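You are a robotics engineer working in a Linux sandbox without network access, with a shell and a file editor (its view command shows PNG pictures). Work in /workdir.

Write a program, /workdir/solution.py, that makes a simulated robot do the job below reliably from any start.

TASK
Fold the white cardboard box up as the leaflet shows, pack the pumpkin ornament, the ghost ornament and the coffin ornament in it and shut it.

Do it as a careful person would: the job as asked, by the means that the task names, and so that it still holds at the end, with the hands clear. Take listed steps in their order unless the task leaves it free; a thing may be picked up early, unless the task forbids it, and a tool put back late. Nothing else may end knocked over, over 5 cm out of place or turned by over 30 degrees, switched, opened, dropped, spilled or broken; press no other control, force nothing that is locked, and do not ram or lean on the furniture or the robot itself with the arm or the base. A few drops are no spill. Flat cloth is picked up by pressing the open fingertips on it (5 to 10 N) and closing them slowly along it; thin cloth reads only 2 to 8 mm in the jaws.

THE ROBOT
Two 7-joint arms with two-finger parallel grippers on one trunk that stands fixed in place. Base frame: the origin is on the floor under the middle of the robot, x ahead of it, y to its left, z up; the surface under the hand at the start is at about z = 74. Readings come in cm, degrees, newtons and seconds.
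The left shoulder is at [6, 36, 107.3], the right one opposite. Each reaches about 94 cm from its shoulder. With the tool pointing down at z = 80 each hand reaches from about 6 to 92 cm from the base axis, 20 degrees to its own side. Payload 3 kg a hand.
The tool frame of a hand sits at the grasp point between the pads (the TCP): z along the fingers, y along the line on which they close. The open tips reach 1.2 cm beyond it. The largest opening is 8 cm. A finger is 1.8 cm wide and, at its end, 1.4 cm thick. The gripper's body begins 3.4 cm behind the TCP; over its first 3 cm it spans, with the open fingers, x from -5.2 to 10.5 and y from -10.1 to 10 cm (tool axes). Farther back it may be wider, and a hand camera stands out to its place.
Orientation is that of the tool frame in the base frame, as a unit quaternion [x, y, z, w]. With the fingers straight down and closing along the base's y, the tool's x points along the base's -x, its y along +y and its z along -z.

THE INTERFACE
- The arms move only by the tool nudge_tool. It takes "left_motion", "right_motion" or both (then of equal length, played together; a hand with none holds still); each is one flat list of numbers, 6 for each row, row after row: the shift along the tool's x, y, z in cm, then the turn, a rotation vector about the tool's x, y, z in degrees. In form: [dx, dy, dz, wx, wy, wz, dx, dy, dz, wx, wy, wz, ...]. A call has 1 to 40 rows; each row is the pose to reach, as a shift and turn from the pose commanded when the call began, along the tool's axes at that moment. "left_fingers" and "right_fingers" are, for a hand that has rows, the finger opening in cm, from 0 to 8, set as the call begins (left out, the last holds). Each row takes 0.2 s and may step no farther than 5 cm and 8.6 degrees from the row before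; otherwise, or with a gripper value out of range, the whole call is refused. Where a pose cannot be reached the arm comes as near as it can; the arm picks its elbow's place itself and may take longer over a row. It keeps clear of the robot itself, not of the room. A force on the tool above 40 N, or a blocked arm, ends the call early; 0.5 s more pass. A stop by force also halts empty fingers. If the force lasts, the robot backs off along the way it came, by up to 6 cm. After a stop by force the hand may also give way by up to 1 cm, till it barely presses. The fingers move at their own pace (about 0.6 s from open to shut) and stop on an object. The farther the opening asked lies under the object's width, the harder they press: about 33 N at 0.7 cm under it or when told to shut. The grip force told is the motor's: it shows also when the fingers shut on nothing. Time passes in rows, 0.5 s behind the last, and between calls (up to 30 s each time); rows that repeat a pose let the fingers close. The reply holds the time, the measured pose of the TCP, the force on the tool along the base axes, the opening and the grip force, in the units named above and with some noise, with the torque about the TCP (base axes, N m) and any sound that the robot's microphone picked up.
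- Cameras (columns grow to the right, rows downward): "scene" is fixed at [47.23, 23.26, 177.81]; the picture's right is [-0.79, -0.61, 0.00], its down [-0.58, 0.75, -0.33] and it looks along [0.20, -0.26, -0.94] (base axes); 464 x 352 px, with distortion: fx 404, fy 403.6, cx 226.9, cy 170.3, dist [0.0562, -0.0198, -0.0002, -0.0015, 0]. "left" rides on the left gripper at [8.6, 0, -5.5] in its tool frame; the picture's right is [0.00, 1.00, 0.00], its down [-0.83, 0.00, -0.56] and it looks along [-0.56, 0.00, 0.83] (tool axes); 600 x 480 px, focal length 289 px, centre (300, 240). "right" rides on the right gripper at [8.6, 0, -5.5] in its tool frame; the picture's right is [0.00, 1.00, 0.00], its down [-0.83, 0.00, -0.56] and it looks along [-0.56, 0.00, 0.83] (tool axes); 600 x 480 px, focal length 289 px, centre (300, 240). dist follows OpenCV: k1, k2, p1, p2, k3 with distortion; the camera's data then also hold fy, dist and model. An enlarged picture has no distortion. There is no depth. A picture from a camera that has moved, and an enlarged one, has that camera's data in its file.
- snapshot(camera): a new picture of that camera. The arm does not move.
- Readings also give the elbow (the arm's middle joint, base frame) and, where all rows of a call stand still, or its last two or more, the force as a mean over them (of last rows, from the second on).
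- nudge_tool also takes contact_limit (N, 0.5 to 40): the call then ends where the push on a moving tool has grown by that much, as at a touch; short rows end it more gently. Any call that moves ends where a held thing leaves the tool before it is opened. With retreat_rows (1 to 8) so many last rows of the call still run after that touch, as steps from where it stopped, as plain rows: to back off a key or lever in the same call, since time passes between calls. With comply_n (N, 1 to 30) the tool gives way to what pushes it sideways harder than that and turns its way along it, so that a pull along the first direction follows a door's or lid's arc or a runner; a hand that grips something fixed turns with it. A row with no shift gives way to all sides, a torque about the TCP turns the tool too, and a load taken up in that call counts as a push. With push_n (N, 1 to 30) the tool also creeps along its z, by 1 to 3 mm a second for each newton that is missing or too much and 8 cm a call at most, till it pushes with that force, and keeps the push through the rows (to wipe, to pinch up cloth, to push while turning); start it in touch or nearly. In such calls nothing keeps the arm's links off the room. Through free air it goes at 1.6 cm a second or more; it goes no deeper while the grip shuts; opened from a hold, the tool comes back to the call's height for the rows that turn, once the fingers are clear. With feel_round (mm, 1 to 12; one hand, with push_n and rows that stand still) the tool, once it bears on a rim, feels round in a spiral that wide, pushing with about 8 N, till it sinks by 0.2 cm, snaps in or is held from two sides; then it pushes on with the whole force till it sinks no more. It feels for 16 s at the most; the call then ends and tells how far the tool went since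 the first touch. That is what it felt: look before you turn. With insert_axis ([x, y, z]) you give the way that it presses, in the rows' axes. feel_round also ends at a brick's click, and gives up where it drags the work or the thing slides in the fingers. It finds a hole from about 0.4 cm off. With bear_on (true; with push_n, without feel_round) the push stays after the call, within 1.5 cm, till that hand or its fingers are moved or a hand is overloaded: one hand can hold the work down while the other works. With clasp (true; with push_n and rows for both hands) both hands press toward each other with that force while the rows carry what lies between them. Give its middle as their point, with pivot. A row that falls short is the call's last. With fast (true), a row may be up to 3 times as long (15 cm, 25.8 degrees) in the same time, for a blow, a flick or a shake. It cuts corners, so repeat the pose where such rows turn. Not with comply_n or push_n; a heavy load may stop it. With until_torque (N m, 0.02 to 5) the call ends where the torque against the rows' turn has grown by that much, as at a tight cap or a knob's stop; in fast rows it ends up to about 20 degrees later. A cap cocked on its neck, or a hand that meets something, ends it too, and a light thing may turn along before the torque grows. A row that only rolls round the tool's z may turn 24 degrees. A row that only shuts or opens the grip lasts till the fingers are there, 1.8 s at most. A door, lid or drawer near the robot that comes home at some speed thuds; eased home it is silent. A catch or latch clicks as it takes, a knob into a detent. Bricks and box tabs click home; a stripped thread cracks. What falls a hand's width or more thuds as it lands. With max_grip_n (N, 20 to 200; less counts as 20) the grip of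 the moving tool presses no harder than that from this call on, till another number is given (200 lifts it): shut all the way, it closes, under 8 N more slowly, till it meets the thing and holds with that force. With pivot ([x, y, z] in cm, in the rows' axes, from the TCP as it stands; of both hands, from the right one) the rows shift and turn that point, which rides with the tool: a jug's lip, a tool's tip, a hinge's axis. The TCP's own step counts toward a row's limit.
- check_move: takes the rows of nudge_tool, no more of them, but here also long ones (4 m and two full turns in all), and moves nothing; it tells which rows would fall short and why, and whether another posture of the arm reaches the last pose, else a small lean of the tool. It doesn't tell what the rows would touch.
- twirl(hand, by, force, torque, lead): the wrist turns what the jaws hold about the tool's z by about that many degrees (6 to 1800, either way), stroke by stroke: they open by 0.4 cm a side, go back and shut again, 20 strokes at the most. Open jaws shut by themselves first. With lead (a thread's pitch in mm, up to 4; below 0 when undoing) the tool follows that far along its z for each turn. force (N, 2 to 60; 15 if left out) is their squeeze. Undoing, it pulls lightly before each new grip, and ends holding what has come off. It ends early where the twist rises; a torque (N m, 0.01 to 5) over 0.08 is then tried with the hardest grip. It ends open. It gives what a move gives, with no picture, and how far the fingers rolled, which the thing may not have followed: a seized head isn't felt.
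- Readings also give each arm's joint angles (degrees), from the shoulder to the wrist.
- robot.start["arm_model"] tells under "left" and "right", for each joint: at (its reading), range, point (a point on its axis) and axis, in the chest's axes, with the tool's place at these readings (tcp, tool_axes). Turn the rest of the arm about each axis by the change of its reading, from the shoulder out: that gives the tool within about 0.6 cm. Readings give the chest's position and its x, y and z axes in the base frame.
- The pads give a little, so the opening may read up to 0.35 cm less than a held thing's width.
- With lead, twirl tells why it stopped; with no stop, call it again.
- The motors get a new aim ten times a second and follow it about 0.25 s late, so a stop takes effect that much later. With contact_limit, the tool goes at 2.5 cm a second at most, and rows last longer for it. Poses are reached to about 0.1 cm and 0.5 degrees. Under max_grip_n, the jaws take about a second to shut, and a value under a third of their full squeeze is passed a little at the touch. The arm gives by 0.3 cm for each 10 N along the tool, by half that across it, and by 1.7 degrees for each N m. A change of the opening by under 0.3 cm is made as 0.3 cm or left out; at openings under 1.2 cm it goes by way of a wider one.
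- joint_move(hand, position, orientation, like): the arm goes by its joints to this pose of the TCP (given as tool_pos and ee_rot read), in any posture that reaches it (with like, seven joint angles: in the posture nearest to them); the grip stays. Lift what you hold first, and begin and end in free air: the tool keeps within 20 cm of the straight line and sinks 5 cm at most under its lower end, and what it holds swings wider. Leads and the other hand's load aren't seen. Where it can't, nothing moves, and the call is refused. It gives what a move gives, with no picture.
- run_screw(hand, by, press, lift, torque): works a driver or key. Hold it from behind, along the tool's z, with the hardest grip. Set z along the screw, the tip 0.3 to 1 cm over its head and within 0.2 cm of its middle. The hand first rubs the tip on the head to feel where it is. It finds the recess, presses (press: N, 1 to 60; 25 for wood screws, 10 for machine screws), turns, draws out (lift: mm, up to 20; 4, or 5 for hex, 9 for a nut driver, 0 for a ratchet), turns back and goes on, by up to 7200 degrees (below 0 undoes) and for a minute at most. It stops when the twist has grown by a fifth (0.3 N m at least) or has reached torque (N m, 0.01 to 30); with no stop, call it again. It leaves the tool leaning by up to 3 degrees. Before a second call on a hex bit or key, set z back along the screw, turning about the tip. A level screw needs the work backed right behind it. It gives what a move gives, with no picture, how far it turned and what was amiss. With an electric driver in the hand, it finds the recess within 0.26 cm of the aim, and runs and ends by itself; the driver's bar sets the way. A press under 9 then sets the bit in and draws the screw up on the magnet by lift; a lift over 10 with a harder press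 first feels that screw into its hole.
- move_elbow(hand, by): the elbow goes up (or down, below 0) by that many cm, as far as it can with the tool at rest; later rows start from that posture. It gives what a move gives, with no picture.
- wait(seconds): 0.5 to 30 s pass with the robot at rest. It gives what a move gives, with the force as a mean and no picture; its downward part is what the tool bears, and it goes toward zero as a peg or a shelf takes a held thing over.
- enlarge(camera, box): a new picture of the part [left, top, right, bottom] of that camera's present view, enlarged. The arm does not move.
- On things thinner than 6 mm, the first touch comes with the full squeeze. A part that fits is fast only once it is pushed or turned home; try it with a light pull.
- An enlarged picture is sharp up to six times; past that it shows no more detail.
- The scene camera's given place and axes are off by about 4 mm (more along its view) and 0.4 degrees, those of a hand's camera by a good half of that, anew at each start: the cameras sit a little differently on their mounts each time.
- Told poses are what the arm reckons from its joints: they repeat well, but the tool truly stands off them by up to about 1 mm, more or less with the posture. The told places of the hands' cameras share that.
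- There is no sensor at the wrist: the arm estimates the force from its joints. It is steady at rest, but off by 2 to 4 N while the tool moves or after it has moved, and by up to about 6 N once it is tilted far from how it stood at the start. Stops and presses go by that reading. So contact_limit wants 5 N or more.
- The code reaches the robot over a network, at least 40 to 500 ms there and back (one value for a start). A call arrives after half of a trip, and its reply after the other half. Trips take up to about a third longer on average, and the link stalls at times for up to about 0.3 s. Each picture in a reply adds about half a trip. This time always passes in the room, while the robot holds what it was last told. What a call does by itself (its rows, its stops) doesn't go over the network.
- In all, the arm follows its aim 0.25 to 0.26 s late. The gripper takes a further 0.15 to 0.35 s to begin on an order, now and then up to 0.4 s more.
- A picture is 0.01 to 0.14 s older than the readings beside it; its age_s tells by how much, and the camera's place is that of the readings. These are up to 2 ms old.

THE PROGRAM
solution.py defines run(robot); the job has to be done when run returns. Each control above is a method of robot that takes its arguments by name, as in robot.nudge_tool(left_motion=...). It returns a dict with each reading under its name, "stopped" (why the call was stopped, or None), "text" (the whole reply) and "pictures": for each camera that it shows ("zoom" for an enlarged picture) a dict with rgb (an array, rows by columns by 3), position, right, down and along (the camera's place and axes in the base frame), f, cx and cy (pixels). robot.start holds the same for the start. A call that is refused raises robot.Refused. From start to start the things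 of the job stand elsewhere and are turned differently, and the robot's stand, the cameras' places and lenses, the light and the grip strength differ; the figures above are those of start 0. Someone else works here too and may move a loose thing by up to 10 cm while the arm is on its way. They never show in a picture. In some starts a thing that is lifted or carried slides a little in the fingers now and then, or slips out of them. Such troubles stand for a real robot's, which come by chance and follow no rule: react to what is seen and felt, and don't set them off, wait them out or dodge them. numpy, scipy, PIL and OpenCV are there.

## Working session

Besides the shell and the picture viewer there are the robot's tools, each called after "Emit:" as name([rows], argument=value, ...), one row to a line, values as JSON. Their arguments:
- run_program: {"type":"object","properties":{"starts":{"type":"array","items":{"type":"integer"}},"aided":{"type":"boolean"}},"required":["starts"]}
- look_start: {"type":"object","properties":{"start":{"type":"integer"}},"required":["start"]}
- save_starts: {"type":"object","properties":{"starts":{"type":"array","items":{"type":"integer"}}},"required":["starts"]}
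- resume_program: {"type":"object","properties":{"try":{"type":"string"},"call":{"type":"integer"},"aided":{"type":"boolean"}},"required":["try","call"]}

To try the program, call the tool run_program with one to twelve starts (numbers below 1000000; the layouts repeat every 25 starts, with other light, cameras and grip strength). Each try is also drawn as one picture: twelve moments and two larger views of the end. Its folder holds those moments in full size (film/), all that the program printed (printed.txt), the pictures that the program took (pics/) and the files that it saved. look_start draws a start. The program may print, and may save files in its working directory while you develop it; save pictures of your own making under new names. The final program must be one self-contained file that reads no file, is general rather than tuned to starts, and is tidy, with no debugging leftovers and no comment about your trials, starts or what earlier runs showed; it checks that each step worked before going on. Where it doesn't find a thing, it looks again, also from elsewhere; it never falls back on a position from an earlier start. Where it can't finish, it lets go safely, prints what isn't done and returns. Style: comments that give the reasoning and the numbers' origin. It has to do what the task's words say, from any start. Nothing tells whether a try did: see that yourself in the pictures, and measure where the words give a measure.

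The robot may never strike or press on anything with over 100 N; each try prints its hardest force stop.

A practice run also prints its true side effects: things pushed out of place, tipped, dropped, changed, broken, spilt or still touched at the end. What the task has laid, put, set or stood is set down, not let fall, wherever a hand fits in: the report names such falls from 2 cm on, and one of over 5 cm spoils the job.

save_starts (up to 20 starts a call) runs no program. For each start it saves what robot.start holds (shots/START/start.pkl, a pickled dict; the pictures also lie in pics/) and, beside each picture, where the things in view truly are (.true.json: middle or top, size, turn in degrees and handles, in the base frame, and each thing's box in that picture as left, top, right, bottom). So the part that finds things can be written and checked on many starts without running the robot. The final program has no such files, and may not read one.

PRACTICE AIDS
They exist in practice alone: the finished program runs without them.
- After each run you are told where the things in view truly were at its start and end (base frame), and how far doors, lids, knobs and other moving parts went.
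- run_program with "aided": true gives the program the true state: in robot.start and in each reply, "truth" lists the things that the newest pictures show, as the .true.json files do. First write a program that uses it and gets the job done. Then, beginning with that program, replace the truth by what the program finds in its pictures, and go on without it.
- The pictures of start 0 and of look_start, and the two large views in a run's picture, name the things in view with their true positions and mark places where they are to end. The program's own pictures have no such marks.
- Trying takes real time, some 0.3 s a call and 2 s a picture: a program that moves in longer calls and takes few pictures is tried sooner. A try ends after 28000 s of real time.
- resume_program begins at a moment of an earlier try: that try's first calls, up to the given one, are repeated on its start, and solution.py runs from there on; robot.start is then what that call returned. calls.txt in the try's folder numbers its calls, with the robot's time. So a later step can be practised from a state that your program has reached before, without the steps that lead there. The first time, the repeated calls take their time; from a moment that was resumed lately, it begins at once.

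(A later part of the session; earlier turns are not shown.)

```bash
cd /workdir && cat runs/086_start292/log.txt | cut -c1-220 | head -150; cat runs/086_start292/printed.txt | tail
```

```text
== [583] pack['coffin'] t1121
  [588] coffin s0.73 [ 60.17 -17.42] 86 [60.4, -17.1, 75.2] 91.0 0
  [592] coffin s0.73 [ 60.37 -17.12] -266 [60.4, -17.1, 75.2] 91.0 0
  [600] feel z77.36 flap=60 FBE=87 fw=96 NS=89 NBE=86 nw=96
  [602] slide_clear 
  [606] look l s0.81 (63.6,9.2,-179) e[-0.03 -0.03  0.59] WT=88/82 IW=91/97 lid=-0/-0
  [611] coffin s0.72 [ 60.33 -15.58] 86 [60.4, -15.3, 75.2] 90.0 0
  [615] coffin s0.72 [ 60.33 -15.28] -266 [60.4, -15.3, 75.2] 90.0 0
  [623] feel z77.36 
  [625] slide_clear 
  [629] look l s0.81 (63.6,9.2,-179) e[-0.04 -0.04  0.53] WT=88/82 IW=91/97 lid=-0/-0
  [634] coffin s0.70 [ 60.33 -14.75] 86 [60.4, -14.4, 75.2] 90.0 0
  [638] coffin s0.73 [ 60.23 -14.35] -266 [60.4, -14.4, 75.2] 90.0 0
  [645] feel z75.56 
  [647] take w3.65 
  [651] look l s0.82 (63.6,9.2,-179) e[-0.01 -0.01  0.52] WT=88/82 IW=91/97 lid=-0/-0
  [665] feel z76.33 FW=90 WT=82 IW=97 FS=89 FFE=90 NFE=90
  [668] set_down 
  [673] coffin s0.72 [61.86 12.38] -186 [61.8, 12.5, 75.2] 177.0 0
== [673] shut[] t1247
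  [678] look l s0.86 (63.6,9.2,-180) e[-0.01 -0.    0.44] WT=88/82 IW=91/97 lid=-1/-0
  [687] tilt_box 13.0/12 off[0.  0.3]
  [690] tilt_box 0/0 
  [703] press lag[0.26 0.16 0.54] F11 
  [715] press lag[ 0.25 -0.    1.09] F19 BW=89 lid=64 FBE=90 NBE=90
  [716] swing_lid_over 
  [722] tuck_flap BW=87 lid=85 flap=92
  [724] press_lid_home lid=94 flap=86
  [733] look r s0.81 (63.6,9.2,-179) e[-0.01 -0.03 -0.02] WT=88/81 IW=91/98 BW=87/88 lid=94/94 flap=36/85
  [743] press lag[ 0.37 -0.17  1.36] F27 WT=90 IW=91 flap=83
  [744] level_top 
  [749] look r s0.98 (63.6,9.2,-179) e[ 0.01 -0.02 -0.07] BW=88/88 lid=92/95 flap=36/83
The box is folded, packed and shut.
end [757] t1423 box(64,9,-179) FW=90 BW=88 lid=95 flap=83 fw=96 nw=95
```

View /workdir/runs/086_start292/film.png

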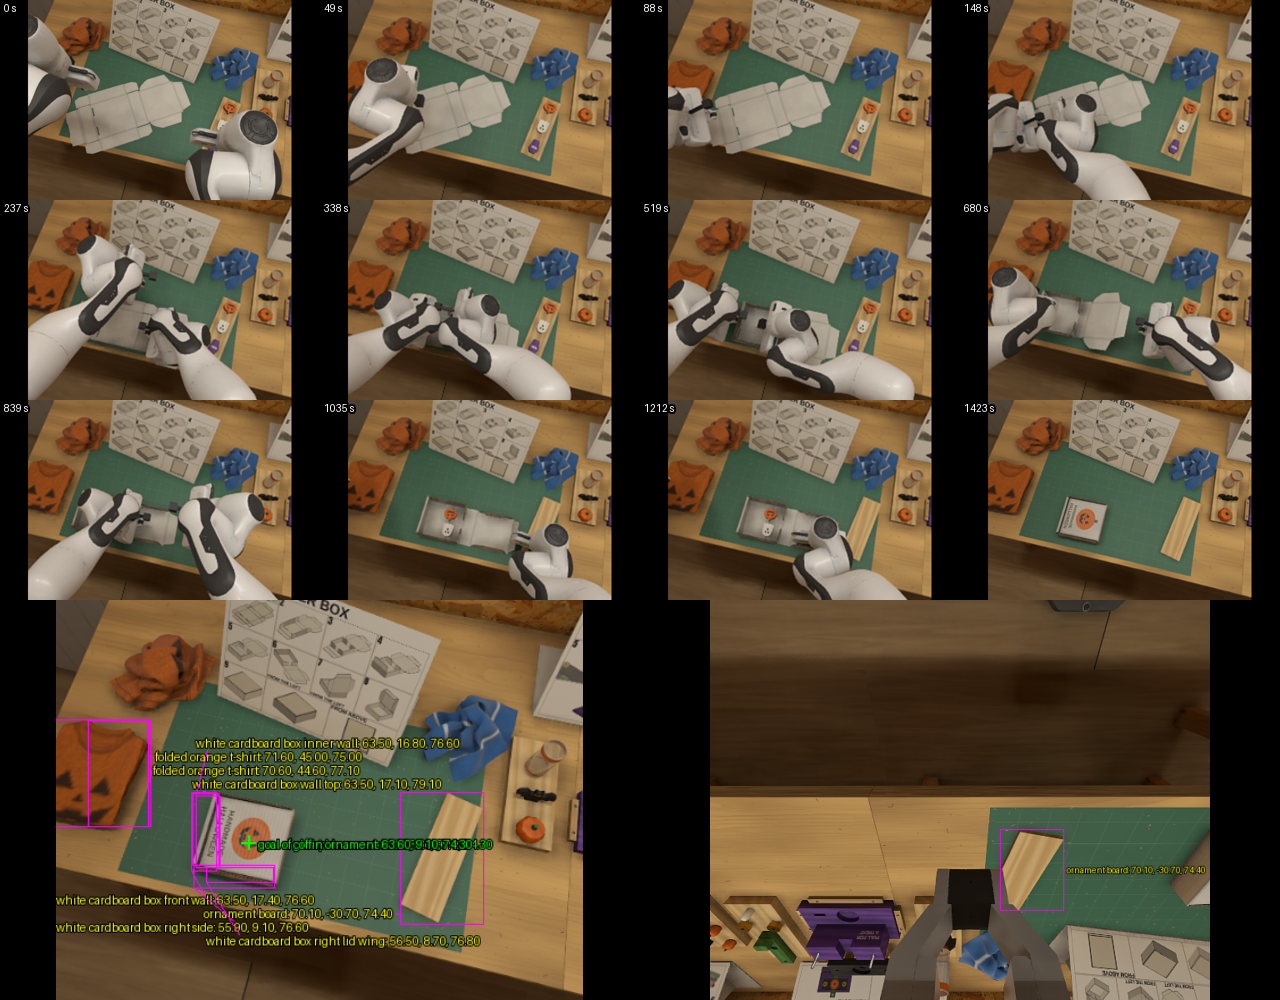

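```bash
cd /workdir && wc -l src/* && cat src/a_model.py src/c_motion.py
```

```text
  201 src/a_model.py
  413 src/b_vision.py
  239 src/c_motion.py
  160 src/d_look.py
  781 src/e_job.py
 1794 total
"""Fold the mailer box from its flat blank, pack the three ornaments and shut it.

Units are cm, degrees, newtons and seconds. Places on the box are given as (u, v, z):
u runs across it, away from the robot, v along it toward the lid, z up from the table.
"""
from collections import namedtuple
from itertools import cycle

import cv2
import numpy as np
from scipy import ndimage
from scipy.optimize import least_squares
from scipy.spatial.transform import Rotation

UP = np.array([0.0, 0.0, 1.0])
HANDS = ("left", "right")
TABLE = 74.0  # height of the work surface, as the task gives it


class Trouble(Exception):
    """A step did not come out as it should."""


class Dropped(Trouble):
    """The robot reports that what it held has left the fingers."""


# ---------------------------------------------------------------- small maths

def sind(angle):
    return np.sin(np.radians(angle))


def cosd(angle):
    return np.cos(np.radians(angle))


def unit(vector):
    return np.asarray(vector, float) / np.linalg.norm(vector)


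def turn(axis, angle):
    """Rotation matrix about an axis."""
    return Rotation.from_rotvec(unit(axis) * angle, degrees=True).as_matrix()


def wrapped(angle):
    return (angle + 180) % 360 - 180


def ramp(value, low, high):
    """0 at low, 1 at high, and no more beyond them."""
    return np.clip((value - low) / (high - low), 0, 1)


def both_halves(half):
    return half + [(-x, y) for x, y in half[::-1]]


def steps(start, end, size):
    """Evenly spaced values after start up to end, at most size apart."""
    return np.linspace(start, end, max(1, int(np.ceil(abs(end - start) / size))) + 1)[1:]


# -------------------------------------------------------------------- the box

# The die-cut blank, measured in rectified close-up pictures. Each number is a crease.
CARD = 0.28      # thickness
SIDE = 7.65      # u of the side walls' creases
END = 8.15       # v of the front and back walls' creases
EAR = 7.88       # v of the ears' creases
WALL = 4.91      # from a wall's crease to its top
HEIGHT = WALL + CARD / 2
WING = 7.29      # u of the wings' creases
LID = 15.22      # from the lid's crease to the flap's
INNER_END = 18.45  # -v of the inner wall's free edge, between its tabs
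FLAP_END = 32.38   # v of the flap's free edge
WING_WIDTH = 4.02
WHERE = {1: "far", -1: "near"}
WHICH = {1: "back", -1: "front"}


def side_name(su):
    return f"{WHERE[su]} side"


def ear_name(su, sv):
    return f"{WHERE[su]} {WHICH[sv]} ear"


def wing_name(su):
    return f"{WHERE[su]} wing"


def blank_panels():
    """name: (parent, point on its crease, crease axis, convex outline); parents come first."""
    top, flap = END + WALL, END + WALL + LID
    panels = {
        "base": (None, None, None, both_halves([(SIDE, -END), (SIDE, END)])),
        "front wall": ("base", (0, -END), (-1, 0), both_halves([(7.8, -top), (7.8, -END)])),
        "wall top": ("front wall", (0, -top), (-1, 0), both_halves([(7.4, -13.7), (7.4, -top)])),
        "inner wall": ("wall top", (0, -13.7), (-1, 0), both_halves([(7.09, -INNER_END), (7.4, -13.7)])),
        "back wall": ("base", (0, END), (1, 0), both_halves([(SIDE, END), (SIDE, top)])),
        "lid": ("back wall", (0, top), (1, 0), both_halves([(WING, top), (WING, flap)])),
        "flap": ("lid", (0, flap), (1, 0), both_halves([(6.71, flap), (5.55, FLAP_END)])),
    }
    for su in (1, -1):
        def mirrored(outline):
            return [(su * u, v) for u, v in outline][::su]

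        panels[side_name(su)] = ("base", (su * SIDE, 0), (0, -su), mirrored(
            [(SIDE, -EAR), (12.55, -EAR), (12.55, EAR), (SIDE, EAR)]))
        panels[ear_name(su, -1)] = (side_name(su), (0, -EAR), (-1, 0), mirrored(
            [(8, -EAR), (8, -13.8), (11.37, -13.8), (12.36, -11.82), (12.36, -EAR)]))
        panels[ear_name(su, 1)] = (side_name(su), (0, EAR), (1, 0), mirrored(
            [(8, EAR), (12.36, EAR), (12.36, 11.45), (11.37, 13.43), (8, 13.43)]))
        panels[wing_name(su)] = ("lid", (su * WING, 0), (0, -su), mirrored(
            [(WING, 13.7), (8.04, 13.85), (8.85, 14.38), (9.72, 15.3), (10.53, 16.6),
             (11.31, 18.17), (11.31, 26.03), (WING, 27.62)]))
        panels[f"{WHERE[su]} tab"] = ("inner wall", (0, -INNER_END), (-1, 0), mirrored(
            [(2.5, -18.74), (5.9, -18.74), (5.9, -INNER_END), (2.5, -INNER_END)]))
    return {name: (*hinge, np.array(outline)) for name, (*hinge, outline) in panels.items()}


PANELS = blank_panels()
# Once the inner wall's tabs are in their slots, they hold all these creases at fixed angles.
TRAY = {"front wall": 89.5, "wall top": 88, "inner wall": 91,
        **{side_name(su): 89 for su in WHERE}, **{ear_name(su, sv): 90 for su in WHERE for sv in WHICH}}
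# Where the three creases at each end of the box come to rest after each stroke.
FRONT_SHAPES = {stroke: dict(zip(("front wall", "wall top", "inner wall"), angles)) for stroke, angles in
                (("lifted", (0, 7, 0)), ("raised", (51, 32, 3)), ("rolled", (52, 48, 58)))}
BACK_SHAPES = {stroke: dict(zip(("back wall", "lid", "flap"), angles)) for stroke, angles in
               (("raised", (21, 0, 62)), ("swung", (48, 41, 62)), ("shut", (88, 92, 87)))}


def hanging_on(creases):
    """The panels that move with any of these creases."""
    family = list(creases)
    for name, (parent, *_) in PANELS.items():
        if parent in family and name not in family:
            family.append(name)
    return family


def apart_from(creases):
    return [name for name in PANELS if name not in hanging_on(creases)]


def within(outline, points):
    """Which points lie inside a convex, anticlockwise outline."""
    along = np.roll(outline, -1, axis=0) - outline
    offset = points[:, None, :2] - outline
    return (along[:, 0] * offset[..., 1] - along[:, 1] * offset[..., 0] >= 0).all(axis=1)


class Box:
    """Where the box stands and how far each crease is folded."""

    def __init__(self, x, y, yaw, angles=None):
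        self.x, self.y, self.yaw = x, y, wrapped(yaw)
        self.angles = dict(angles or {})
        self.locked = self.angles.get("front wall", 0) > 82  # unlocked, it springs much further back
        if self.locked:
            self.angles.update(TRAY)
        self.origin = np.array([x, y, TABLE])
        self.v = np.array([-sind(yaw), cosd(yaw), 0.0])
        self.lid_side = 1 if self.v[1] > 0 else -1  # +1 with the lid to the robot's left
        self.u = np.cross(self.v, UP) * self.lid_side
        # Each hand works at the end that lies on its own side, so the arms never cross.
        self.back, self.front = HANDS[::self.lid_side]

    def at(self, u, v, z):
        return self.origin + self.u * u + self.v * v + UP * z

    def holds(self, point):
        """Whether a thing with its middle there is well inside the walls."""
        return max(abs((point - self.origin) @ axis) for axis in (self.u, self.v)) < 6.8

    def moved(self, x, y, yaw):
        return Box(x, y, yaw, self.angles)

    def folded(self, angles):
        return Box(self.x, self.y, self.yaw, {**self.angles, **angles})

    def frames(self):
        """name: (matrix, offset) that take a point of the flat blank to the base frame."""
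        frames = {"base": (np.column_stack([self.u, self.v, UP]), self.origin)}
        for name, (parent, point, axis, _) in PANELS.items():
            if parent:
                fold = turn([*axis, 0], self.angles.get(name, 0))
                point = np.array([*point, CARD / 2])
                matrix, offset = frames[parent]
                frames[name] = (matrix @ fold, matrix @ (point - fold @ point) + offset)
        return frames

    def corners(self):
        """name: the panel's corners in the base frame."""
        return {name: np.insert(PANELS[name][3], 2, CARD / 2, axis=1) @ matrix.T + offset
                for name, (matrix, offset) in self.frames().items()}


# --------------------------------------------------------------------- motion

# The hand in its tool frame, from the robot's description and from touching the table.
TIP = 1.18       # the fingertips end this far beyond the tool's point
THICK = 1.38     # a fingertip, along the closing line
HALF_WIDE = 0.9  # half a fingertip, across that line
PALM = -3.4
CAMERA = np.array([8.6, 0, -5.5])
STIFFNESS = 33   # N for each cm by which a hand stays behind its aim
SHOULDER = {"left": np.array([6, 36, 0]), "right": np.array([6, -36, 0])}  # seen from above
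CLEAR = TABLE + 16  # at this height the tool's point passes over everything on the mat


class Pose(namedtuple("Pose", "place axes")):
    def shifted(self, shift):
        return Pose(self.place + shift, self.axes)

    def up(self, rise):
        return self.shifted(UP * rise)

    def at_least(self, height):
        return self.up(max(0, height - self.place[2]))

    def turned(self, centre, axis, angle):
        matrix = turn(axis, angle)
        return Pose(centre + matrix @ (self.place - centre), matrix @ self.axes)


def tool_axes(fingers, camera):
    """The tool's axes from where its fingers point and on which side its camera is."""
    z = unit(fingers)
    x = unit(camera - z * (camera @ z))
    return np.column_stack([x, np.cross(z, x), z])


def leaning(lean, toward, camera_on_top=True):
    """Axes of a hand that leans that way and closes across it."""
    camera = UP * sind(lean) - toward * cosd(lean)
    return tool_axes(-toward * sind(lean) - UP * cosd(lean), camera if camera_on_top else -camera)


def upright(heading):
    """Axes of a hand that points down, its camera turned that far from the robot's side."""
    return tool_axes(-UP, -np.array([cosd(heading), sind(heading), 0]))


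def heading_of(axes):
    return np.degrees(np.arctan2(-axes[1, 0], -axes[0, 0]))


def tip_corners(axes, opening=0):
    """The corners of the fingers' ends, from the tool's point."""
    return np.array([[x, side * (opening / 2 + y), TIP] for x in (-HALF_WIDE, HALF_WIDE)
                     for side in (-1, 1) for y in (0, THICK)]) @ axes.T


def resting(axes, point, opening=0):
    """The pose in which the fingertips' lowest edge has its middle on the point."""
    corners = tip_corners(axes, opening)
    return Pose(point - corners[corners[:, 2] < corners[:, 2].min() + 0.02].mean(0), axes)


def part_at(axes, part, point):
    """The pose that puts a part of the hand, given in the tool frame, on the point."""
    return Pose(point - axes @ part, axes)


def against(axes, crease, flat, angle, radius):
    """Shut fingers against the outer face of a panel, which lay along flat and stands at angle."""
    along, outward = flat * cosd(angle) + UP * sind(angle), flat * sind(angle) - UP * cosd(angle)
    corners = tip_corners(axes)
    gaps = corners @ outward
    weights = np.exp((gaps.min() - gaps) / 0.12)  # so the touch passes smoothly from corner to corner
    touch = weights @ corners / weights.sum()
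    touch += outward * (gaps.min() - touch @ outward)
    return Pose(crease + along * radius + outward * CARD / 2 - touch, axes)


def between(start, way, step, swing):
    """Poses from start through the way, at most step cm and swing degrees apart."""
    rows = []
    for end in way:
        spin = Rotation.from_matrix(start.axes.T @ end.axes).as_rotvec()
        size = max(np.linalg.norm(end.place - start.place) / step, np.degrees(np.linalg.norm(spin)) / swing)
        rows += [Pose(start.place + (end.place - start.place) * share,
                      start.axes @ Rotation.from_rotvec(spin * share).as_matrix())
                 for share in steps(0, 1, 1 / max(1, size - 1e-6))]
        start = end
    return rows


def reckon(model, joints):
    """The tool's pose in the chest's frame, by the robot's model of that arm."""
    pose = Pose(np.array(model["tcp"]), np.array(model["tool_axes"]).T)
    for joint in reversed(range(len(joints))):
        pose = pose.turned(np.array(model["point"][joint]), model["axis"][joint], joints[joint] - model["at"][joint])
    return pose


class Arms:
    """Moves the hands through poses in the base frame.

    The robot takes rows relative to the pose it was last told, so that aim is kept here. A hand
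    presses by being aimed into the work, and how far it lags behind tells the force more finely
    than the force reading does.
    """

    def __init__(self, robot):
        self.robot, self.reading = robot, robot.start
        self.aim = {hand: self.pose(hand) for hand in HANDS}
        self.clicks = 0

    def pose(self, hand):
        return Pose(np.array(self.reading[f"{hand}_tool_pos"], float),
                    Rotation.from_quat(self.reading[f"{hand}_ee_rot"]).as_matrix())

    def lag(self, hand):
        return self.pose(hand).place - self.aim[hand].place

    def opening(self, hand):
        return self.reading[f"{hand}_grip_width"]

    def wait(self, seconds):
        self.reading = self.robot.wait(seconds=seconds)

    def motion(self, hand, rows):
        place, axes = self.aim[hand]
        return {f"{hand}_motion": [round(float(number), 4) for row in rows for number in (
            *axes.T @ (row.place - place), *Rotation.from_matrix(axes.T @ row.axes).as_rotvec(degrees=True))]}

    def reaches(self, hand, way):
        return "every row is in reach" in self.robot.check_move(**self.motion(hand, way))["text"]

    def move(self, hand, *way, fingers=None, step=3.5, swing=8, hold=0, **options):
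        """Go through the poses, step cm in each 0.2 s row, and stay for hold rows."""
        rows = between(self.aim[hand], way or [self.aim[hand]], step, swing)
        rows += rows[-1:] * hold
        if fingers is not None:
            options[f"{hand}_fingers"] = fingers
        while rows:
            batch, rows = rows[:40], rows[40:]
            self.reading = self.robot.nudge_tool(**self.motion(hand, batch), **options)
            options.pop(f"{hand}_fingers", None)
            text, stopped = self.reading["text"], self.reading["stopped"]
            self.clicks += sum(line.count("click") for line in text.splitlines() if line.startswith("heard"))
            if stopped:  # a stop leaves both hands aimed where they are
                self.aim = {each: self.pose(each) for each in HANDS}
                raise (Dropped if "held thing" in stopped else Trouble)(stopped)
            if "out of reach" in text:
                self.aim[hand] = self.pose(hand)
                raise Trouble(f"the {hand} hand fell short of a pose")
            self.aim[hand] = batch[-1]

    def work(self, hand, *way, **options):
        """A move with card between the fingers; card that gives is taken for a dropped thing."""
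        way = way or [self.aim[hand]]
        for _ in range(3):
            try:
                return self.move(hand, *way, **options)
            except Dropped:
                way = way[-1:]
        raise Trouble("the card keeps slipping from the fingers")

    def fly(self, hand, pose, fingers=None, height=CLEAR):
        """Up, across and down to a pose in free air."""
        start, end = self.aim[hand].at_least(height), pose.at_least(height)
        if start.place[2] > self.aim[hand].place[2]:
            self.move(hand, start)
        headings = heading_of(start.axes), heading_of(end.axes)
        # The wrist can't swing the camera round by the far side.
        by_way = [Pose((start.place + end.place) / 2, upright(np.mean(headings)))] * int(np.ptp(headings) > 100)
        self.move(hand, *by_way, end, fingers=fingers)
        if end.place[2] > pose.place[2]:
            self.move(hand, pose, step=1.3)  # slow enough for the force stop to act in time

    def set_posture(self, hand, roll):
        """Keep the pose, in free air, with the upper arm rolled outward by that much. The aim is then exact.

        Left to itself an elbow drifts inward, till the forearms meet when the hands work side by side.
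        """
        model, (place, axes) = self.robot.start["arm_model"][hand], self.aim[hand]
        chest, chest_axes = self.robot.start["chest position"], np.array(self.robot.start["chest axes"])

        def misses(joints):  # about 20 cm from the wrist to the tool's point weigh a turn against a shift
            pose = reckon(model, joints)
            return np.r_[pose.place - chest_axes @ (place - chest), 20 * (pose.axes - chest_axes @ axes).ravel(),
                         (joints[2] - roll) / 10]

        like = least_squares(misses, model["at"], bounds=np.transpose(model["range"])).x
        self.reading = self.robot.joint_move(hand=hand, position=place.tolist(), like=like.tolist(),
                                             orientation=Rotation.from_matrix(axes).as_quat().tolist())

    def park(self, hand):
        """Beside the table, out of the other hand's way and view."""
        pose = Pose(SHOULDER[hand] * [1, 1.15, 1] + [32, 0, TABLE + 26], upright(0))
        # It is set upright while still well out; leaning close to the shoulder, it would twist the arm.
        aside = pose.shifted([np.clip(self.aim[hand].place[0] - pose.place[0], 0, 18), 0, 0])
        self.move(hand, self.aim[hand].at_least(CLEAR), Pose(aside.place, self.aim[hand].axes))
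        self.fly(hand, aside)
        self.move(hand, pose)
        self.set_posture(hand, 10)

    def raise_elbow(self, hand):
        """An elbow that has drifted inward would bring the wrist down on the other arm."""
        self.reading = self.robot.move_elbow(hand=hand, by=10)

    def feel(self, hand, pose, depth):
        """Sink from the pose, 10 N at a time, till the hand rests on something. Gives its height."""
        self.move(hand, pose, step=0.5, hold=1)
        idle = self.lag(hand)[2]
        for sunk in steps(0, depth, 0.3):
            self.move(hand, pose.up(-sunk), step=0.2, hold=1)
            if self.lag(hand)[2] - idle > 0.13:
                return self.pose(hand).place[2]
        raise Trouble(f"the {hand} hand felt nothing where it should have touched")

    def press(self, hand, pose, force, touching=False):
        """Press down on what lies at the pose with about that force, and stay so."""
        self.work(hand, pose.up(0 if touching else 0.4), step=0.4, hold=2)
        idle = 0 if touching else self.reading[f"{hand}_force"][2]
        # A loaded arm gives outward by 0.015 cm for each N, so the aim is drawn in by as much.
        inward = unit((SHOULDER[hand] - pose.place) * [1, 1, 0]) * 0.015
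        depth, expected = 0.25, 5
        for _ in range(6):
            self.work(hand, pose.up(-depth).shifted(inward * expected), step=0.2, hold=3)
            felt = self.reading[f"{hand}_force"][2] - idle
            if felt > force - 3:
                return
            deeper = min(0.7, (force - felt) / STIFFNESS)
            depth, expected = depth + deeper, min(force, felt + 28 * deeper)
        if felt < force / 2:
            raise Trouble(f"the {hand} hand found nothing to press on")

    def release(self, hand):
        """End a press and rise clear."""
        here = Pose(self.pose(hand).place, self.aim[hand].axes)
        self.work(hand, here.up(0.2), here.up(1.5), step=0.4)
```

```bash
cd /workdir && sed -n 1,420p src/e_job.py
```

```text
# -------------------------------------------------------------------- the job

# A crease keeps about 0.62 of a bend that is held for some seconds, so a panel that is to stay
# upright has to be bent to 150 degrees or more. It then springs back to rest; under least it is redone.
Bend = namedtuple("Bend", "angle seconds rest least")
SIDE_BEND = Bend(151, 7, 83, 72)  # the ears' roots meet the floor, so a side goes no further
EAR_BEND = Bend(160, 3, 90, 80)
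WING_BEND = Bend(168, 5, 94, 85)
# The lid has no catch. Bent no further than this, the flap springs against the inner wall
# hard enough to hold the lid shut.
FLAP_BEND = Bend(112, 3, 62, 48)

WALL_X = 61      # of the base's middle: here the left arm reaches the far side's edge,
WING_X = 63.5    # and here the near wing's edge is still over the table
FRONT_ROOM = 22.5  # mat needed from the base's middle: to get under the inner wall,
FLAP_ROOM = 37     # to get under the flap,
LID_STATION = 33   # and how far out a hand must be to rise while the other holds the lid
# In the task's order: (u, v) of each ornament in the box and whether the fingers close along v there.
# The fingers are 2.5 cm thick at the walls' top, so the last one goes in crosswise.
SLOTS = {"pumpkin": (3.2, 1.8, True), "ghost": (-3.2, 2.3, True), "coffin": (-1.8, -3.1, False)}
GRIP_HEIGHT = 0.75  # fingertips above an ornament's underside, so that in the box the palm clears the walls


class Job(Lookout):
    def __init__(self, robot):
        super().__init__(robot)
        self.fallen = {}  # where an ornament has slipped from the fingers

    # ---- holding and moving the box

    def hold_down(self, hand, v, lean):
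        """Pin the card to the table; 28 N holds it against the 10 N it takes to lift an edge."""
        pose = resting(leaning(lean, self.outward(hand)), self.box.at(0, v, CARD))
        self.fly(hand, pose.up(1.2), fingers=0)
        self.press(hand, pose, 28)

    def palm_over(self, hand, distance, lean):
        """Hover with the palm across both side walls. Gives the pose in which it lies on them."""
        axes = leaning(lean, self.outward(hand), camera_on_top=False)
        pose = part_at(axes, [2, 0, PALM], self.box.origin + self.outward(hand) * distance + UP * HEIGHT)
        self.station(hand, axes, fingers=0)
        self.set_posture(hand, 45)  # by the arms' model, this leaves 4 cm or more between the wrists
        self.fly(hand, pose.up(1.5))
        return pose

    def pinch(self, hand, grip):
        self.fly(hand, grip.up(3.5), fingers=4)
        self.move(hand, grip, step=1)
        self.work(hand, fingers=0, hold=4)

    def pinch_front_wall(self):
        """Take the locked tray by its double wall. Gives the front hand's pose."""
        grip = Pose(self.box.at(0, -7.83, 3.9), tool_axes(-UP, -self.box.u))
        self.station(self.box.front, grip.axes)
        self.pinch(self.box.front, grip)
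        return grip

    def unpinch(self, hand):
        self.work(hand, fingers=3.5, hold=3)
        self.move(hand, self.aim[hand].up(5))

    def tilt_box(self, grip, angle, hold=2):
        """Stand the pinched box on its front edge, its back that many degrees up."""
        box = self.box
        self.work(box.front, grip.turned(box.at(0, -END - CARD / 2, 0), np.cross(box.v, UP), angle), swing=2, hold=hold)

    def shift_box(self, x, y):
        """Take the box by a wall and set it down at (x, y), with the lid straight to one side."""
        box = self.box
        swing = wrapped(90 - 90 * box.lid_side - box.yaw)
        if np.hypot(x - box.x, y - box.y) < 1.2 and abs(swing) < 3:
            return
        front_room = box.y - self.strip[0] if box.lid_side > 0 else self.strip[1] - box.y
        if box.locked and front_room > END + 2:  # with less, the outer finger would land on what lies beside the mat
            hand, grip = box.front, self.pinch_front_wall()
        else:  # by a side wall, abreast of the blank's middle
            place = box.at(-SIDE if self.angle(side_name(-1)) > SIDE_BEND.least else SIDE, 5, 3.7)
            hand, grip = "left", Pose(place, toward_shoulder("left", place, box.v))
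            self.pinch(hand, grip)

        # While the box turns, its ends are kept inside the free strip.
        stages = [box.moved(box.x + (x - box.x) * share, box.y + (y - box.y) * share, box.yaw + swing * share)
                  for share in np.linspace(0, 1, 9)]
        spans = [np.concatenate(list(stage.corners().values()))[:, 1] for stage in stages]
        bounds = np.r_[self.strip, spans[0], spans[-1]]
        way = []
        for stage, span in zip(stages, spans):
            aside = max(0, bounds.min() - span.min()) - max(0, span.max() - bounds.max())
            way.append(grip.turned(box.origin, UP, stage.yaw - box.yaw)
                       .shifted(stage.origin - box.origin + [0, aside, 0.25]))
        self.move(hand, *way, way[-1].up(-0.25), step=1.2, swing=4, hold=1)
        self.unpinch(hand)
        self.box = stages[-1]
        self.look(hand, out=9)

    def make_room(self, x, y, front_room, lid_room):
        """Shift the box as near to (x, y) as leaves that much of the free strip on each side of its middle."""
        right, left = (front_room, lid_room)[::self.box.lid_side]
        # Where the strip is too narrow, the left is the side to give: the mat ends before the shirts begin.
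        y = max(min(y, self.strip[1] - left), self.strip[0] + right)
        for _ in range(2):  # a second time only if the wall slid in the fingers
            self.shift_box(x, y)

    # ---- bending a panel

    def lift_edge(self, hand, axes, crease, flat, length, lag=0.33, height=CLEAR):
        """Lift a flat panel, which no finger gets under, by the friction on its cut edge.

        crease is a point on the table under the crease and flat the way the panel lies from it.
        The backs of the shut fingers push on the edge with about 10 N and rise along its arc.
        Gives how much further in than expected the edge was felt.
        """
        lead = (tip_corners(axes) @ -flat).max() - resting(axes, np.zeros(3)).place @ flat

        def at(out, up):  # the leading finger's back that far out, the tips that far up
            return resting(axes, crease + flat * (out + lead) + UP * up)

        # The edge is under 3 mm high, so the tips slide in on the table, which is found by touch.
        beside, on_top = at(length + 0.7, 0), at(length - 1.5 - lead, CARD)
        self.fly(hand, beside.up(1.2), fingers=0, height=height)
        try:
            level = self.feel(hand, beside.up(0.35), 0.9) - beside.place[2] - 0.08
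        except Trouble:
            level = -np.inf
        if level < -0.3:  # more than the arm's error: they are beyond the table's rim and have to pass just over it
            self.move(hand, beside.up(1.2), on_top.up(1), step=1)
            level = self.feel(hand, on_top.up(0.35), 0.9) - on_top.place[2] + 0.05
            self.move(hand, on_top.up(0.6), beside.up(1), step=1)
        self.move(hand, beside.up(level), step=0.2, hold=1)
        bite = 0.45
        for _ in range(4):
            self.move(hand, at(length - bite, level), step=0.22, hold=1)
            missing = lag - self.lag(hand) @ flat
            if missing < 0.05:
                break
            bite += min(0.45, 1.6 * missing)
        further = np.clip(bite - self.lag(hand) @ flat - 0.1, 0, 0.6)  # the box gives by 0.1 cm
        # Past 45 degrees the edge slides off the finger; the panel then stays at about 15.
        self.move(hand, *(at((length - bite - min(0.15, angle / 100)) * cosd(angle),
                             level + (length - 0.3) * sind(angle)) for angle in steps(0, 45, 14 / length)), hold=1)
        self.move(hand, at(length + 2, length * sind(45)), step=0.6)
        return further

    def bend_inward(self, hand, name, axes, crease, flat, length, bend, height=CLEAR):
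        """Lift a side or a wing, then get under it and bend it far past upright."""
        if self.angle(name) < 10:
            tilted = turn(np.cross(flat, UP), 3) @ axes  # so that the trailing finger can't catch on the table's rim
            crease = crease - flat * self.lift_edge(hand, tilted, crease, flat, length, height=height)
        radius = length - 1.1

        def at(out, up):  # the shut fingers' leading back that far out from the crease
            return resting(axes, crease + flat * (out + THICK) + UP * up)

        def pushing(angle):  # up to upright the panel's edge slides on the finger, then the tip on the panel
            if angle <= 90:
                return at(length * cosd(angle) + CARD / 2 * sind(angle), max(0.3, length * sind(angle) - 1.15))
            return at(radius * cosd(angle) + CARD / 2 * sind(angle),
                      radius * sind(angle) + CARD / 2 * (1 - cosd(angle)))

        if self.angle(name) >= 10:
            self.fly(hand, at(length + 2, 3), fingers=0, height=height)
        self.move(hand, at(length + 1, 0.3), pushing(10), step=1)
        self.move(hand, *map(pushing, steps(10, bend.angle, 5)), hold=2)
        self.wait(bend.seconds)
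        self.move(hand, *map(pushing, steps(bend.angle, 70, 9)), at(length * cosd(70) + 0.5, length + 1), hold=1)
        self.box = self.box.folded({name: bend.rest})

    def expect(self, creases, least):
        low = [name for name in creases if self.angle(name) < least]
        if low:
            raise Trouble(f"the {' and the '.join(low)} did not stay bent")

    # ---- leaflet step 2: the sides

    def side_plan(self):
        """Which side to raise next, and which hand holds: the first way that both arms reach."""
        for su in (-1, 1):
            if self.angle(side_name(su)) >= SIDE_BEND.least:
                continue
            for holder, lifter in (HANDS[::-1], HANDS):
                toward = self.outward(holder)
                # Both poses are taken 2 cm too far out, to have some reach to spare.
                hold = resting(leaning(45, toward), self.box.origin + toward * 11.8 + [2, 0, 0])
                lift = resting(leaning(30, -toward), self.box.at(su * 16, 0, 0) + toward * 6.5 + [2, 0, 0])
                if all(self.reaches(hand, [pose.at_least(CLEAR), pose])
                       for hand, pose in ((holder, hold), (lifter, lift))):
                    return su, holder, lifter
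        raise Trouble("no side is in reach")

    def raise_side(self):
        su, holder, lifter = self.side_plan()
        end = 1 if holder == self.box.back else -1
        self.hold_down(holder, 11.8 * end, 45)
        self.look_down(lifter)
        # The push comes as near to the holding hand as the side's length allows, or the blank would turn.
        self.bend_inward(lifter, side_name(su), leaning(30, self.outward(lifter)),
                         self.box.at(su * SIDE, 6.5 * end, 0), self.box.u * su, WALL, SIDE_BEND)
        self.release(holder)
        self.look_down(lifter, side_name(su), u=7 * su - 7)  # so that the wall is not seen edge-on
        self.park(holder)
        self.park(lifter)
        self.expect([side_name(su)], SIDE_BEND.least)

    def raise_sides(self):
        """The first where the blank lies; it then serves as a handle to bring the other in reach."""
        def standing():
            return sum(self.angle(side_name(su)) >= SIDE_BEND.least for su in (1, -1))

        if not standing():
            self.raise_side()
        self.make_room(WALL_X, max(self.box.y, 10), FRONT_ROOM, FLAP_END + 1)  # y for the left arm's sake
        if standing() < 2:
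            self.park("left")
            self.raise_side()

    # ---- leaflet step 3: the ears

    def fold_ear(self, hand, su, sv):
        box = self.box
        axes = leaning(30, box.v * sv)
        corners = tip_corners(axes)
        middle = corners.mean(0) * [1, 1, 0] + UP * corners[:, 2].min()

        def pushing(angle, up=2.6):  # 4.2 cm out on the ear, at half its height
            along = box.v * sv * cosd(angle) - box.u * su * sind(angle)
            outside = box.u * su * cosd(angle) + box.v * sv * sind(angle)
            gap = CARD / 2 + ((corners - middle) @ -outside).max()
            return Pose(box.at(su * 7.95, sv * EAR, up) + along * 4.2 + outside * gap - middle, axes)

        self.fly(hand, pushing(-15, 7), fingers=0, height=TABLE + 10)
        self.move(hand, pushing(-15), step=1.5)
        self.move(hand, *map(pushing, steps(-15, EAR_BEND.angle, 8)), hold=1)
        self.wait(EAR_BEND.seconds)
        self.move(hand, *map(pushing, steps(EAR_BEND.angle, 70, 14)), pushing(70, 7), hold=1)
        self.box = box.folded({ear_name(su, sv): EAR_BEND.rest})

    def fold_ears(self, sv):
        """Both ears at one end, while the other hand's palm keeps the sides from tipping."""
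        worker, holder = (self.box.back, self.box.front)[::sv]
        ears = [ear_name(su, sv) for su in (1, -1)]
        self.press(holder, self.palm_over(holder, 5.5, 25), 20)
        self.look(worker)
        for su in (1, -1):
            if self.angle(ear_name(su, sv)) < EAR_BEND.least:
                self.fold_ear(worker, su, sv)
        self.release(holder)
        self.station(holder)
        self.look(worker, *ears, out=23)  # so that they are not seen edge-on
        self.expect(ears, EAR_BEND.least)

    # ---- leaflet steps 4 to 6: the front wall

    def jaws(self, inward, up, tilt, opening):
        """Fingers that close along v and point tilt degrees into the box.

        The inner finger's tip is inward from the front wall's crease and up from the table.
        """
        box = self.box
        axes = tool_axes(box.v * sind(tilt) - UP * cosd(tilt), -box.u)
        closing = box.v * cosd(tilt) + UP * sind(tilt)
        return Pose(box.at(0, inward - END, up) - closing * opening / 2 - axes[:, 2] * TIP, axes)

    def square_sides(self):
        """Draw the sides upright by the front ears and hold them so, or the front wall would wedge."""
        box = self.box
        palm = self.palm_over(box.back, 6.5, 30)
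        if self.angle("inner wall") > 30:  # bent over once already, it covers the ears
            return self.press(box.back, palm, 24)
        on_ears = Pose(box.at(0, -EAR, 4.45 + TIP), leaning(0, -box.v, camera_on_top=False))
        self.station(box.front, on_ears.axes, fingers=8)
        self.fly(box.front, on_ears.up(1.1))
        self.move(box.front, on_ears.up(0.2), step=0.2, hold=1)
        self.work(box.front, on_ears, fingers=6.2, hold=5)
        self.press(box.back, palm, 24)
        self.move(box.front, on_ears.up(3), step=1)
        self.box = box.folded({side_name(1): 90, side_name(-1): 90})

    def raise_front_wall(self):
        """Stand the wall up and start the bend at its top; it falls back to about 50 degrees."""
        box, hand, further = self.box, self.box.front, 0
        if box.corners()["inner wall"][:, 2].max() < TABLE + 0.9:
            axes = self.jaws(0, 0, -6, 0).axes
            self.station(hand, axes)
            further = self.lift_edge(hand, axes, box.at(0, -END - WALL, 0), -box.v, INNER_END - END - WALL, lag=0.3)

        def tip(inward, up, lean=25):
            return part_at(leaning(lean, -box.v), [HALF_WIDE, 0, TIP], box.at(0, inward + further - END, up))

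        self.move(hand, tip(-12, 7, 0).shifted(-box.v * 2), fingers=0)
        self.move(hand, tip(-11.3, 4, 0), tip(-11.3, 1, 0), step=1.5)
        self.move(hand, tip(-11.2, 0.25, 0), step=0.3)
        # Under the free edge, then on an arc of 6.4 cm round the wall's crease, just above its top.
        self.move(hand, tip(-10.05, 0.3, 3), tip(-9.75, 1.1, 12), tip(-9.15, 2.3, 22), tip(-8, 3.4), tip(-6.3, 4.3),
                  tip(-4.6, 4.8), tip(-3.2, 5.7), tip(-1.6, 6.35), tip(0, 6.5), tip(0.7, 6.5),
                  step=0.5, swing=4, hold=1)
        self.wait(3)
        self.move(hand, tip(1.2, 7.6), tip(2.6, 7.3), tip(3.6, 6.2), step=0.5, hold=6)
        self.move(hand, tip(1, 8), tip(-3, 9), tip(-7, 10), step=1.2, hold=1)
        self.box = box.folded(FRONT_SHAPES["raised"])
        # The other palm pins the box and hides most of it, so only the angle is taken from this picture.
        if scan_crease(self.box, self.view(hand), "front wall").angles["front wall"] < 35:
            raise Trouble("the front wall did not stay up")

    def roll_front_wall(self):
        """The outer finger stands the wall up while the inner one folds the inner wall down over the ears."""
        box, hand = self.box, self.box.front

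        def at(*place):  # 5 cm off the middle, so the fingers take in an ear and one of the tabs
            return self.jaws(*place).shifted(box.u * -5)

        self.move(hand, at(-7.5, 9, 5, 4.6), at(-6.5, 7.4, 5, 4.6), fingers=4.6)
        self.move(hand, at(-2.3, 7.4, 15, 4.6), at(-0.2, 6.9, 30, 4.6), at(1.6, 6.6, 36, 4.6), at(3.6, 6.4, 36, 4.6),
                  step=0.5, swing=3, hold=1)
        self.move(hand, at(3.1, 6.2, 36, 4.6), at(3.3, 5.52, 32, 4.6), step=0.5, swing=3, hold=1)
        for place in ((3.26, 4.4, 26, 4.2), (3, 3.6, 20, 3.6), (2.63, 3, 15, 3), (2.8, 1.3, 3, 3), (1.9, 1.25, 0, 2.1)):
            self.work(hand, at(*place), fingers=place[3], step=0.35, swing=3, hold=2)
        self.release(box.back)  # the sides must be free to give for the last of the fold

    def seat_tabs(self):
        """With the fingers astride the double wall: squeeze its tabs over their slots and press them in."""
        box, hand = self.box, self.box.front

        def astride(up):
            return self.jaws(1.7, up, 0, 2.1).shifted(box.u * -5)

        self.work(hand, astride(1.25), step=0.4)
        for _ in range(3):
            # The tabs scrape over the floor. Told to shut, the fingers stop at that drag with little
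            # force, so they are asked in step by step till the wall has its finished 0.9 cm.
            for _ in range(5):
                width = self.opening(hand)
                self.work(hand, fingers=width - 0.7 if width > 1.9 else 0, hold=4)
                if self.opening(hand) < 1.15:
                    break
            # Eased just enough to slide, they keep the tabs there while the palm comes down on the top.
            self.work(hand, fingers=0.97, hold=3)
            self.press(hand, astride(0.8), 28, touching=True)
            self.work(hand, astride(1.25), step=0.3)
            if self.clicks >= 2:
                break
        self.work(hand, fingers=8, hold=4)  # a wall that is not locked would cling to narrower fingers
        self.move(box.back, self.aim[box.back].shifted(self.aim[box.back].axes[:, 2] * -8))
        self.move(hand, astride(7), step=1.2)
        self.station(box.back, out=LID_STATION)
        self.box = box.folded(TRAY if self.clicks else FRONT_SHAPES["rolled"])
        self.look(hand, "front wall", out=11)
        if not self.box.locked:
            raise Trouble("the front wall sprang open")
        self.level_top()  # the flat palm leaves it 10 degrees short

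    def level_top(self):
        """A fingertip over each tab presses the double wall's top level."""
        box, hand = self.box, self.box.front
        top = resting(leaning(0, -box.v), box.at(0, -7.7, HEIGHT + 0.25), 7)
        self.fly(hand, top.up(1.2), fingers=7)
        self.press(hand, top, 30)
        self.release(hand)

    def lock_front_wall(self):
        """Each of the two tabs clicks as it goes home."""
        box = self.box
        if box.locked:
            above = self.jaws(2.1, 7, 0, 3).shifted(box.u * -5)
            self.station(box.front, above.axes, fingers=3)
            self.fly(box.front, above)
        else:
            self.square_sides()
            self.look(box.front)
            if self.angle("front wall") < 30:
                self.raise_front_wall()
        try:
            if not box.locked:
                self.roll_front_wall()
            self.seat_tabs()
        except Trouble:
            self.work(box.front, fingers=8, hold=4)
            raise
        if self.clicks < 2:
            raise Trouble("the inner wall's tabs did not click home")

    # ---- leaflet step 7: the back wall

    def make_room_for_lid(self):
        """The arms have most room with the lid before the robot's middle."""
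        self.make_room(WING_X, -20 * self.box.lid_side, END + 5, FLAP_ROOM)
        self.station(self.box.back, out=LID_STATION)

    def behind_lid(self, axes, wall, lid, radius):
        """Shut fingers against the lid's outer face, radius from its crease, with wall and lid at these angles."""
        crease = self.box.at(0, END + WALL * cosd(wall), CARD / 2 + WALL * sind(wall))
        return against(axes, crease, self.box.v, wall + lid, radius)

    def measure_back_wall(self):
        """One hand sees the tray and the other the lid."""
        self.measure(self.view(self.box.front, out=9) + self.view(self.box.back, out=LID_STATION), ["back wall"])

    def slip_under_lid(self, pose, tilt):
        """A push on the edge of so long a panel would buckle it, so the box is tilted till a finger fits under."""
        hand, outside = self.box.back, pose.shifted(self.box.v * 4.5)
        self.station(hand, pose.axes, fingers=0, out=LID_STATION)
        grip = self.pinch_front_wall()
        self.tilt_box(grip, tilt)
        self.move(hand, outside.up(7))
        self.move(hand, outside, pose, step=1.2, hold=1)
        self.tilt_box(grip, 0)

    def raise_back_wall(self):
        """Push the wall upright against the ears. Nothing holds it there yet, so it springs back half way."""
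        self.make_room_for_lid()
        box, hand = self.box, self.box.back

        def pushing(wall):  # 2 cm inside the flap's edge; under this push the lid's own crease gives by 13 degrees
            return self.behind_lid(leaning(45, box.v), wall, 13, LID + 2)

        self.slip_under_lid(pushing(5), 15)
        self.move(hand, *map(pushing, steps(5, 90, 4)), hold=10)
        self.move(hand, *map(pushing, steps(90, 12, 6)), pushing(12).shifted(box.v * 4), hold=1)
        self.unpinch(box.front)
        self.box = box.folded({"back wall": 39, "lid": 3})
        self.measure_back_wall()
```

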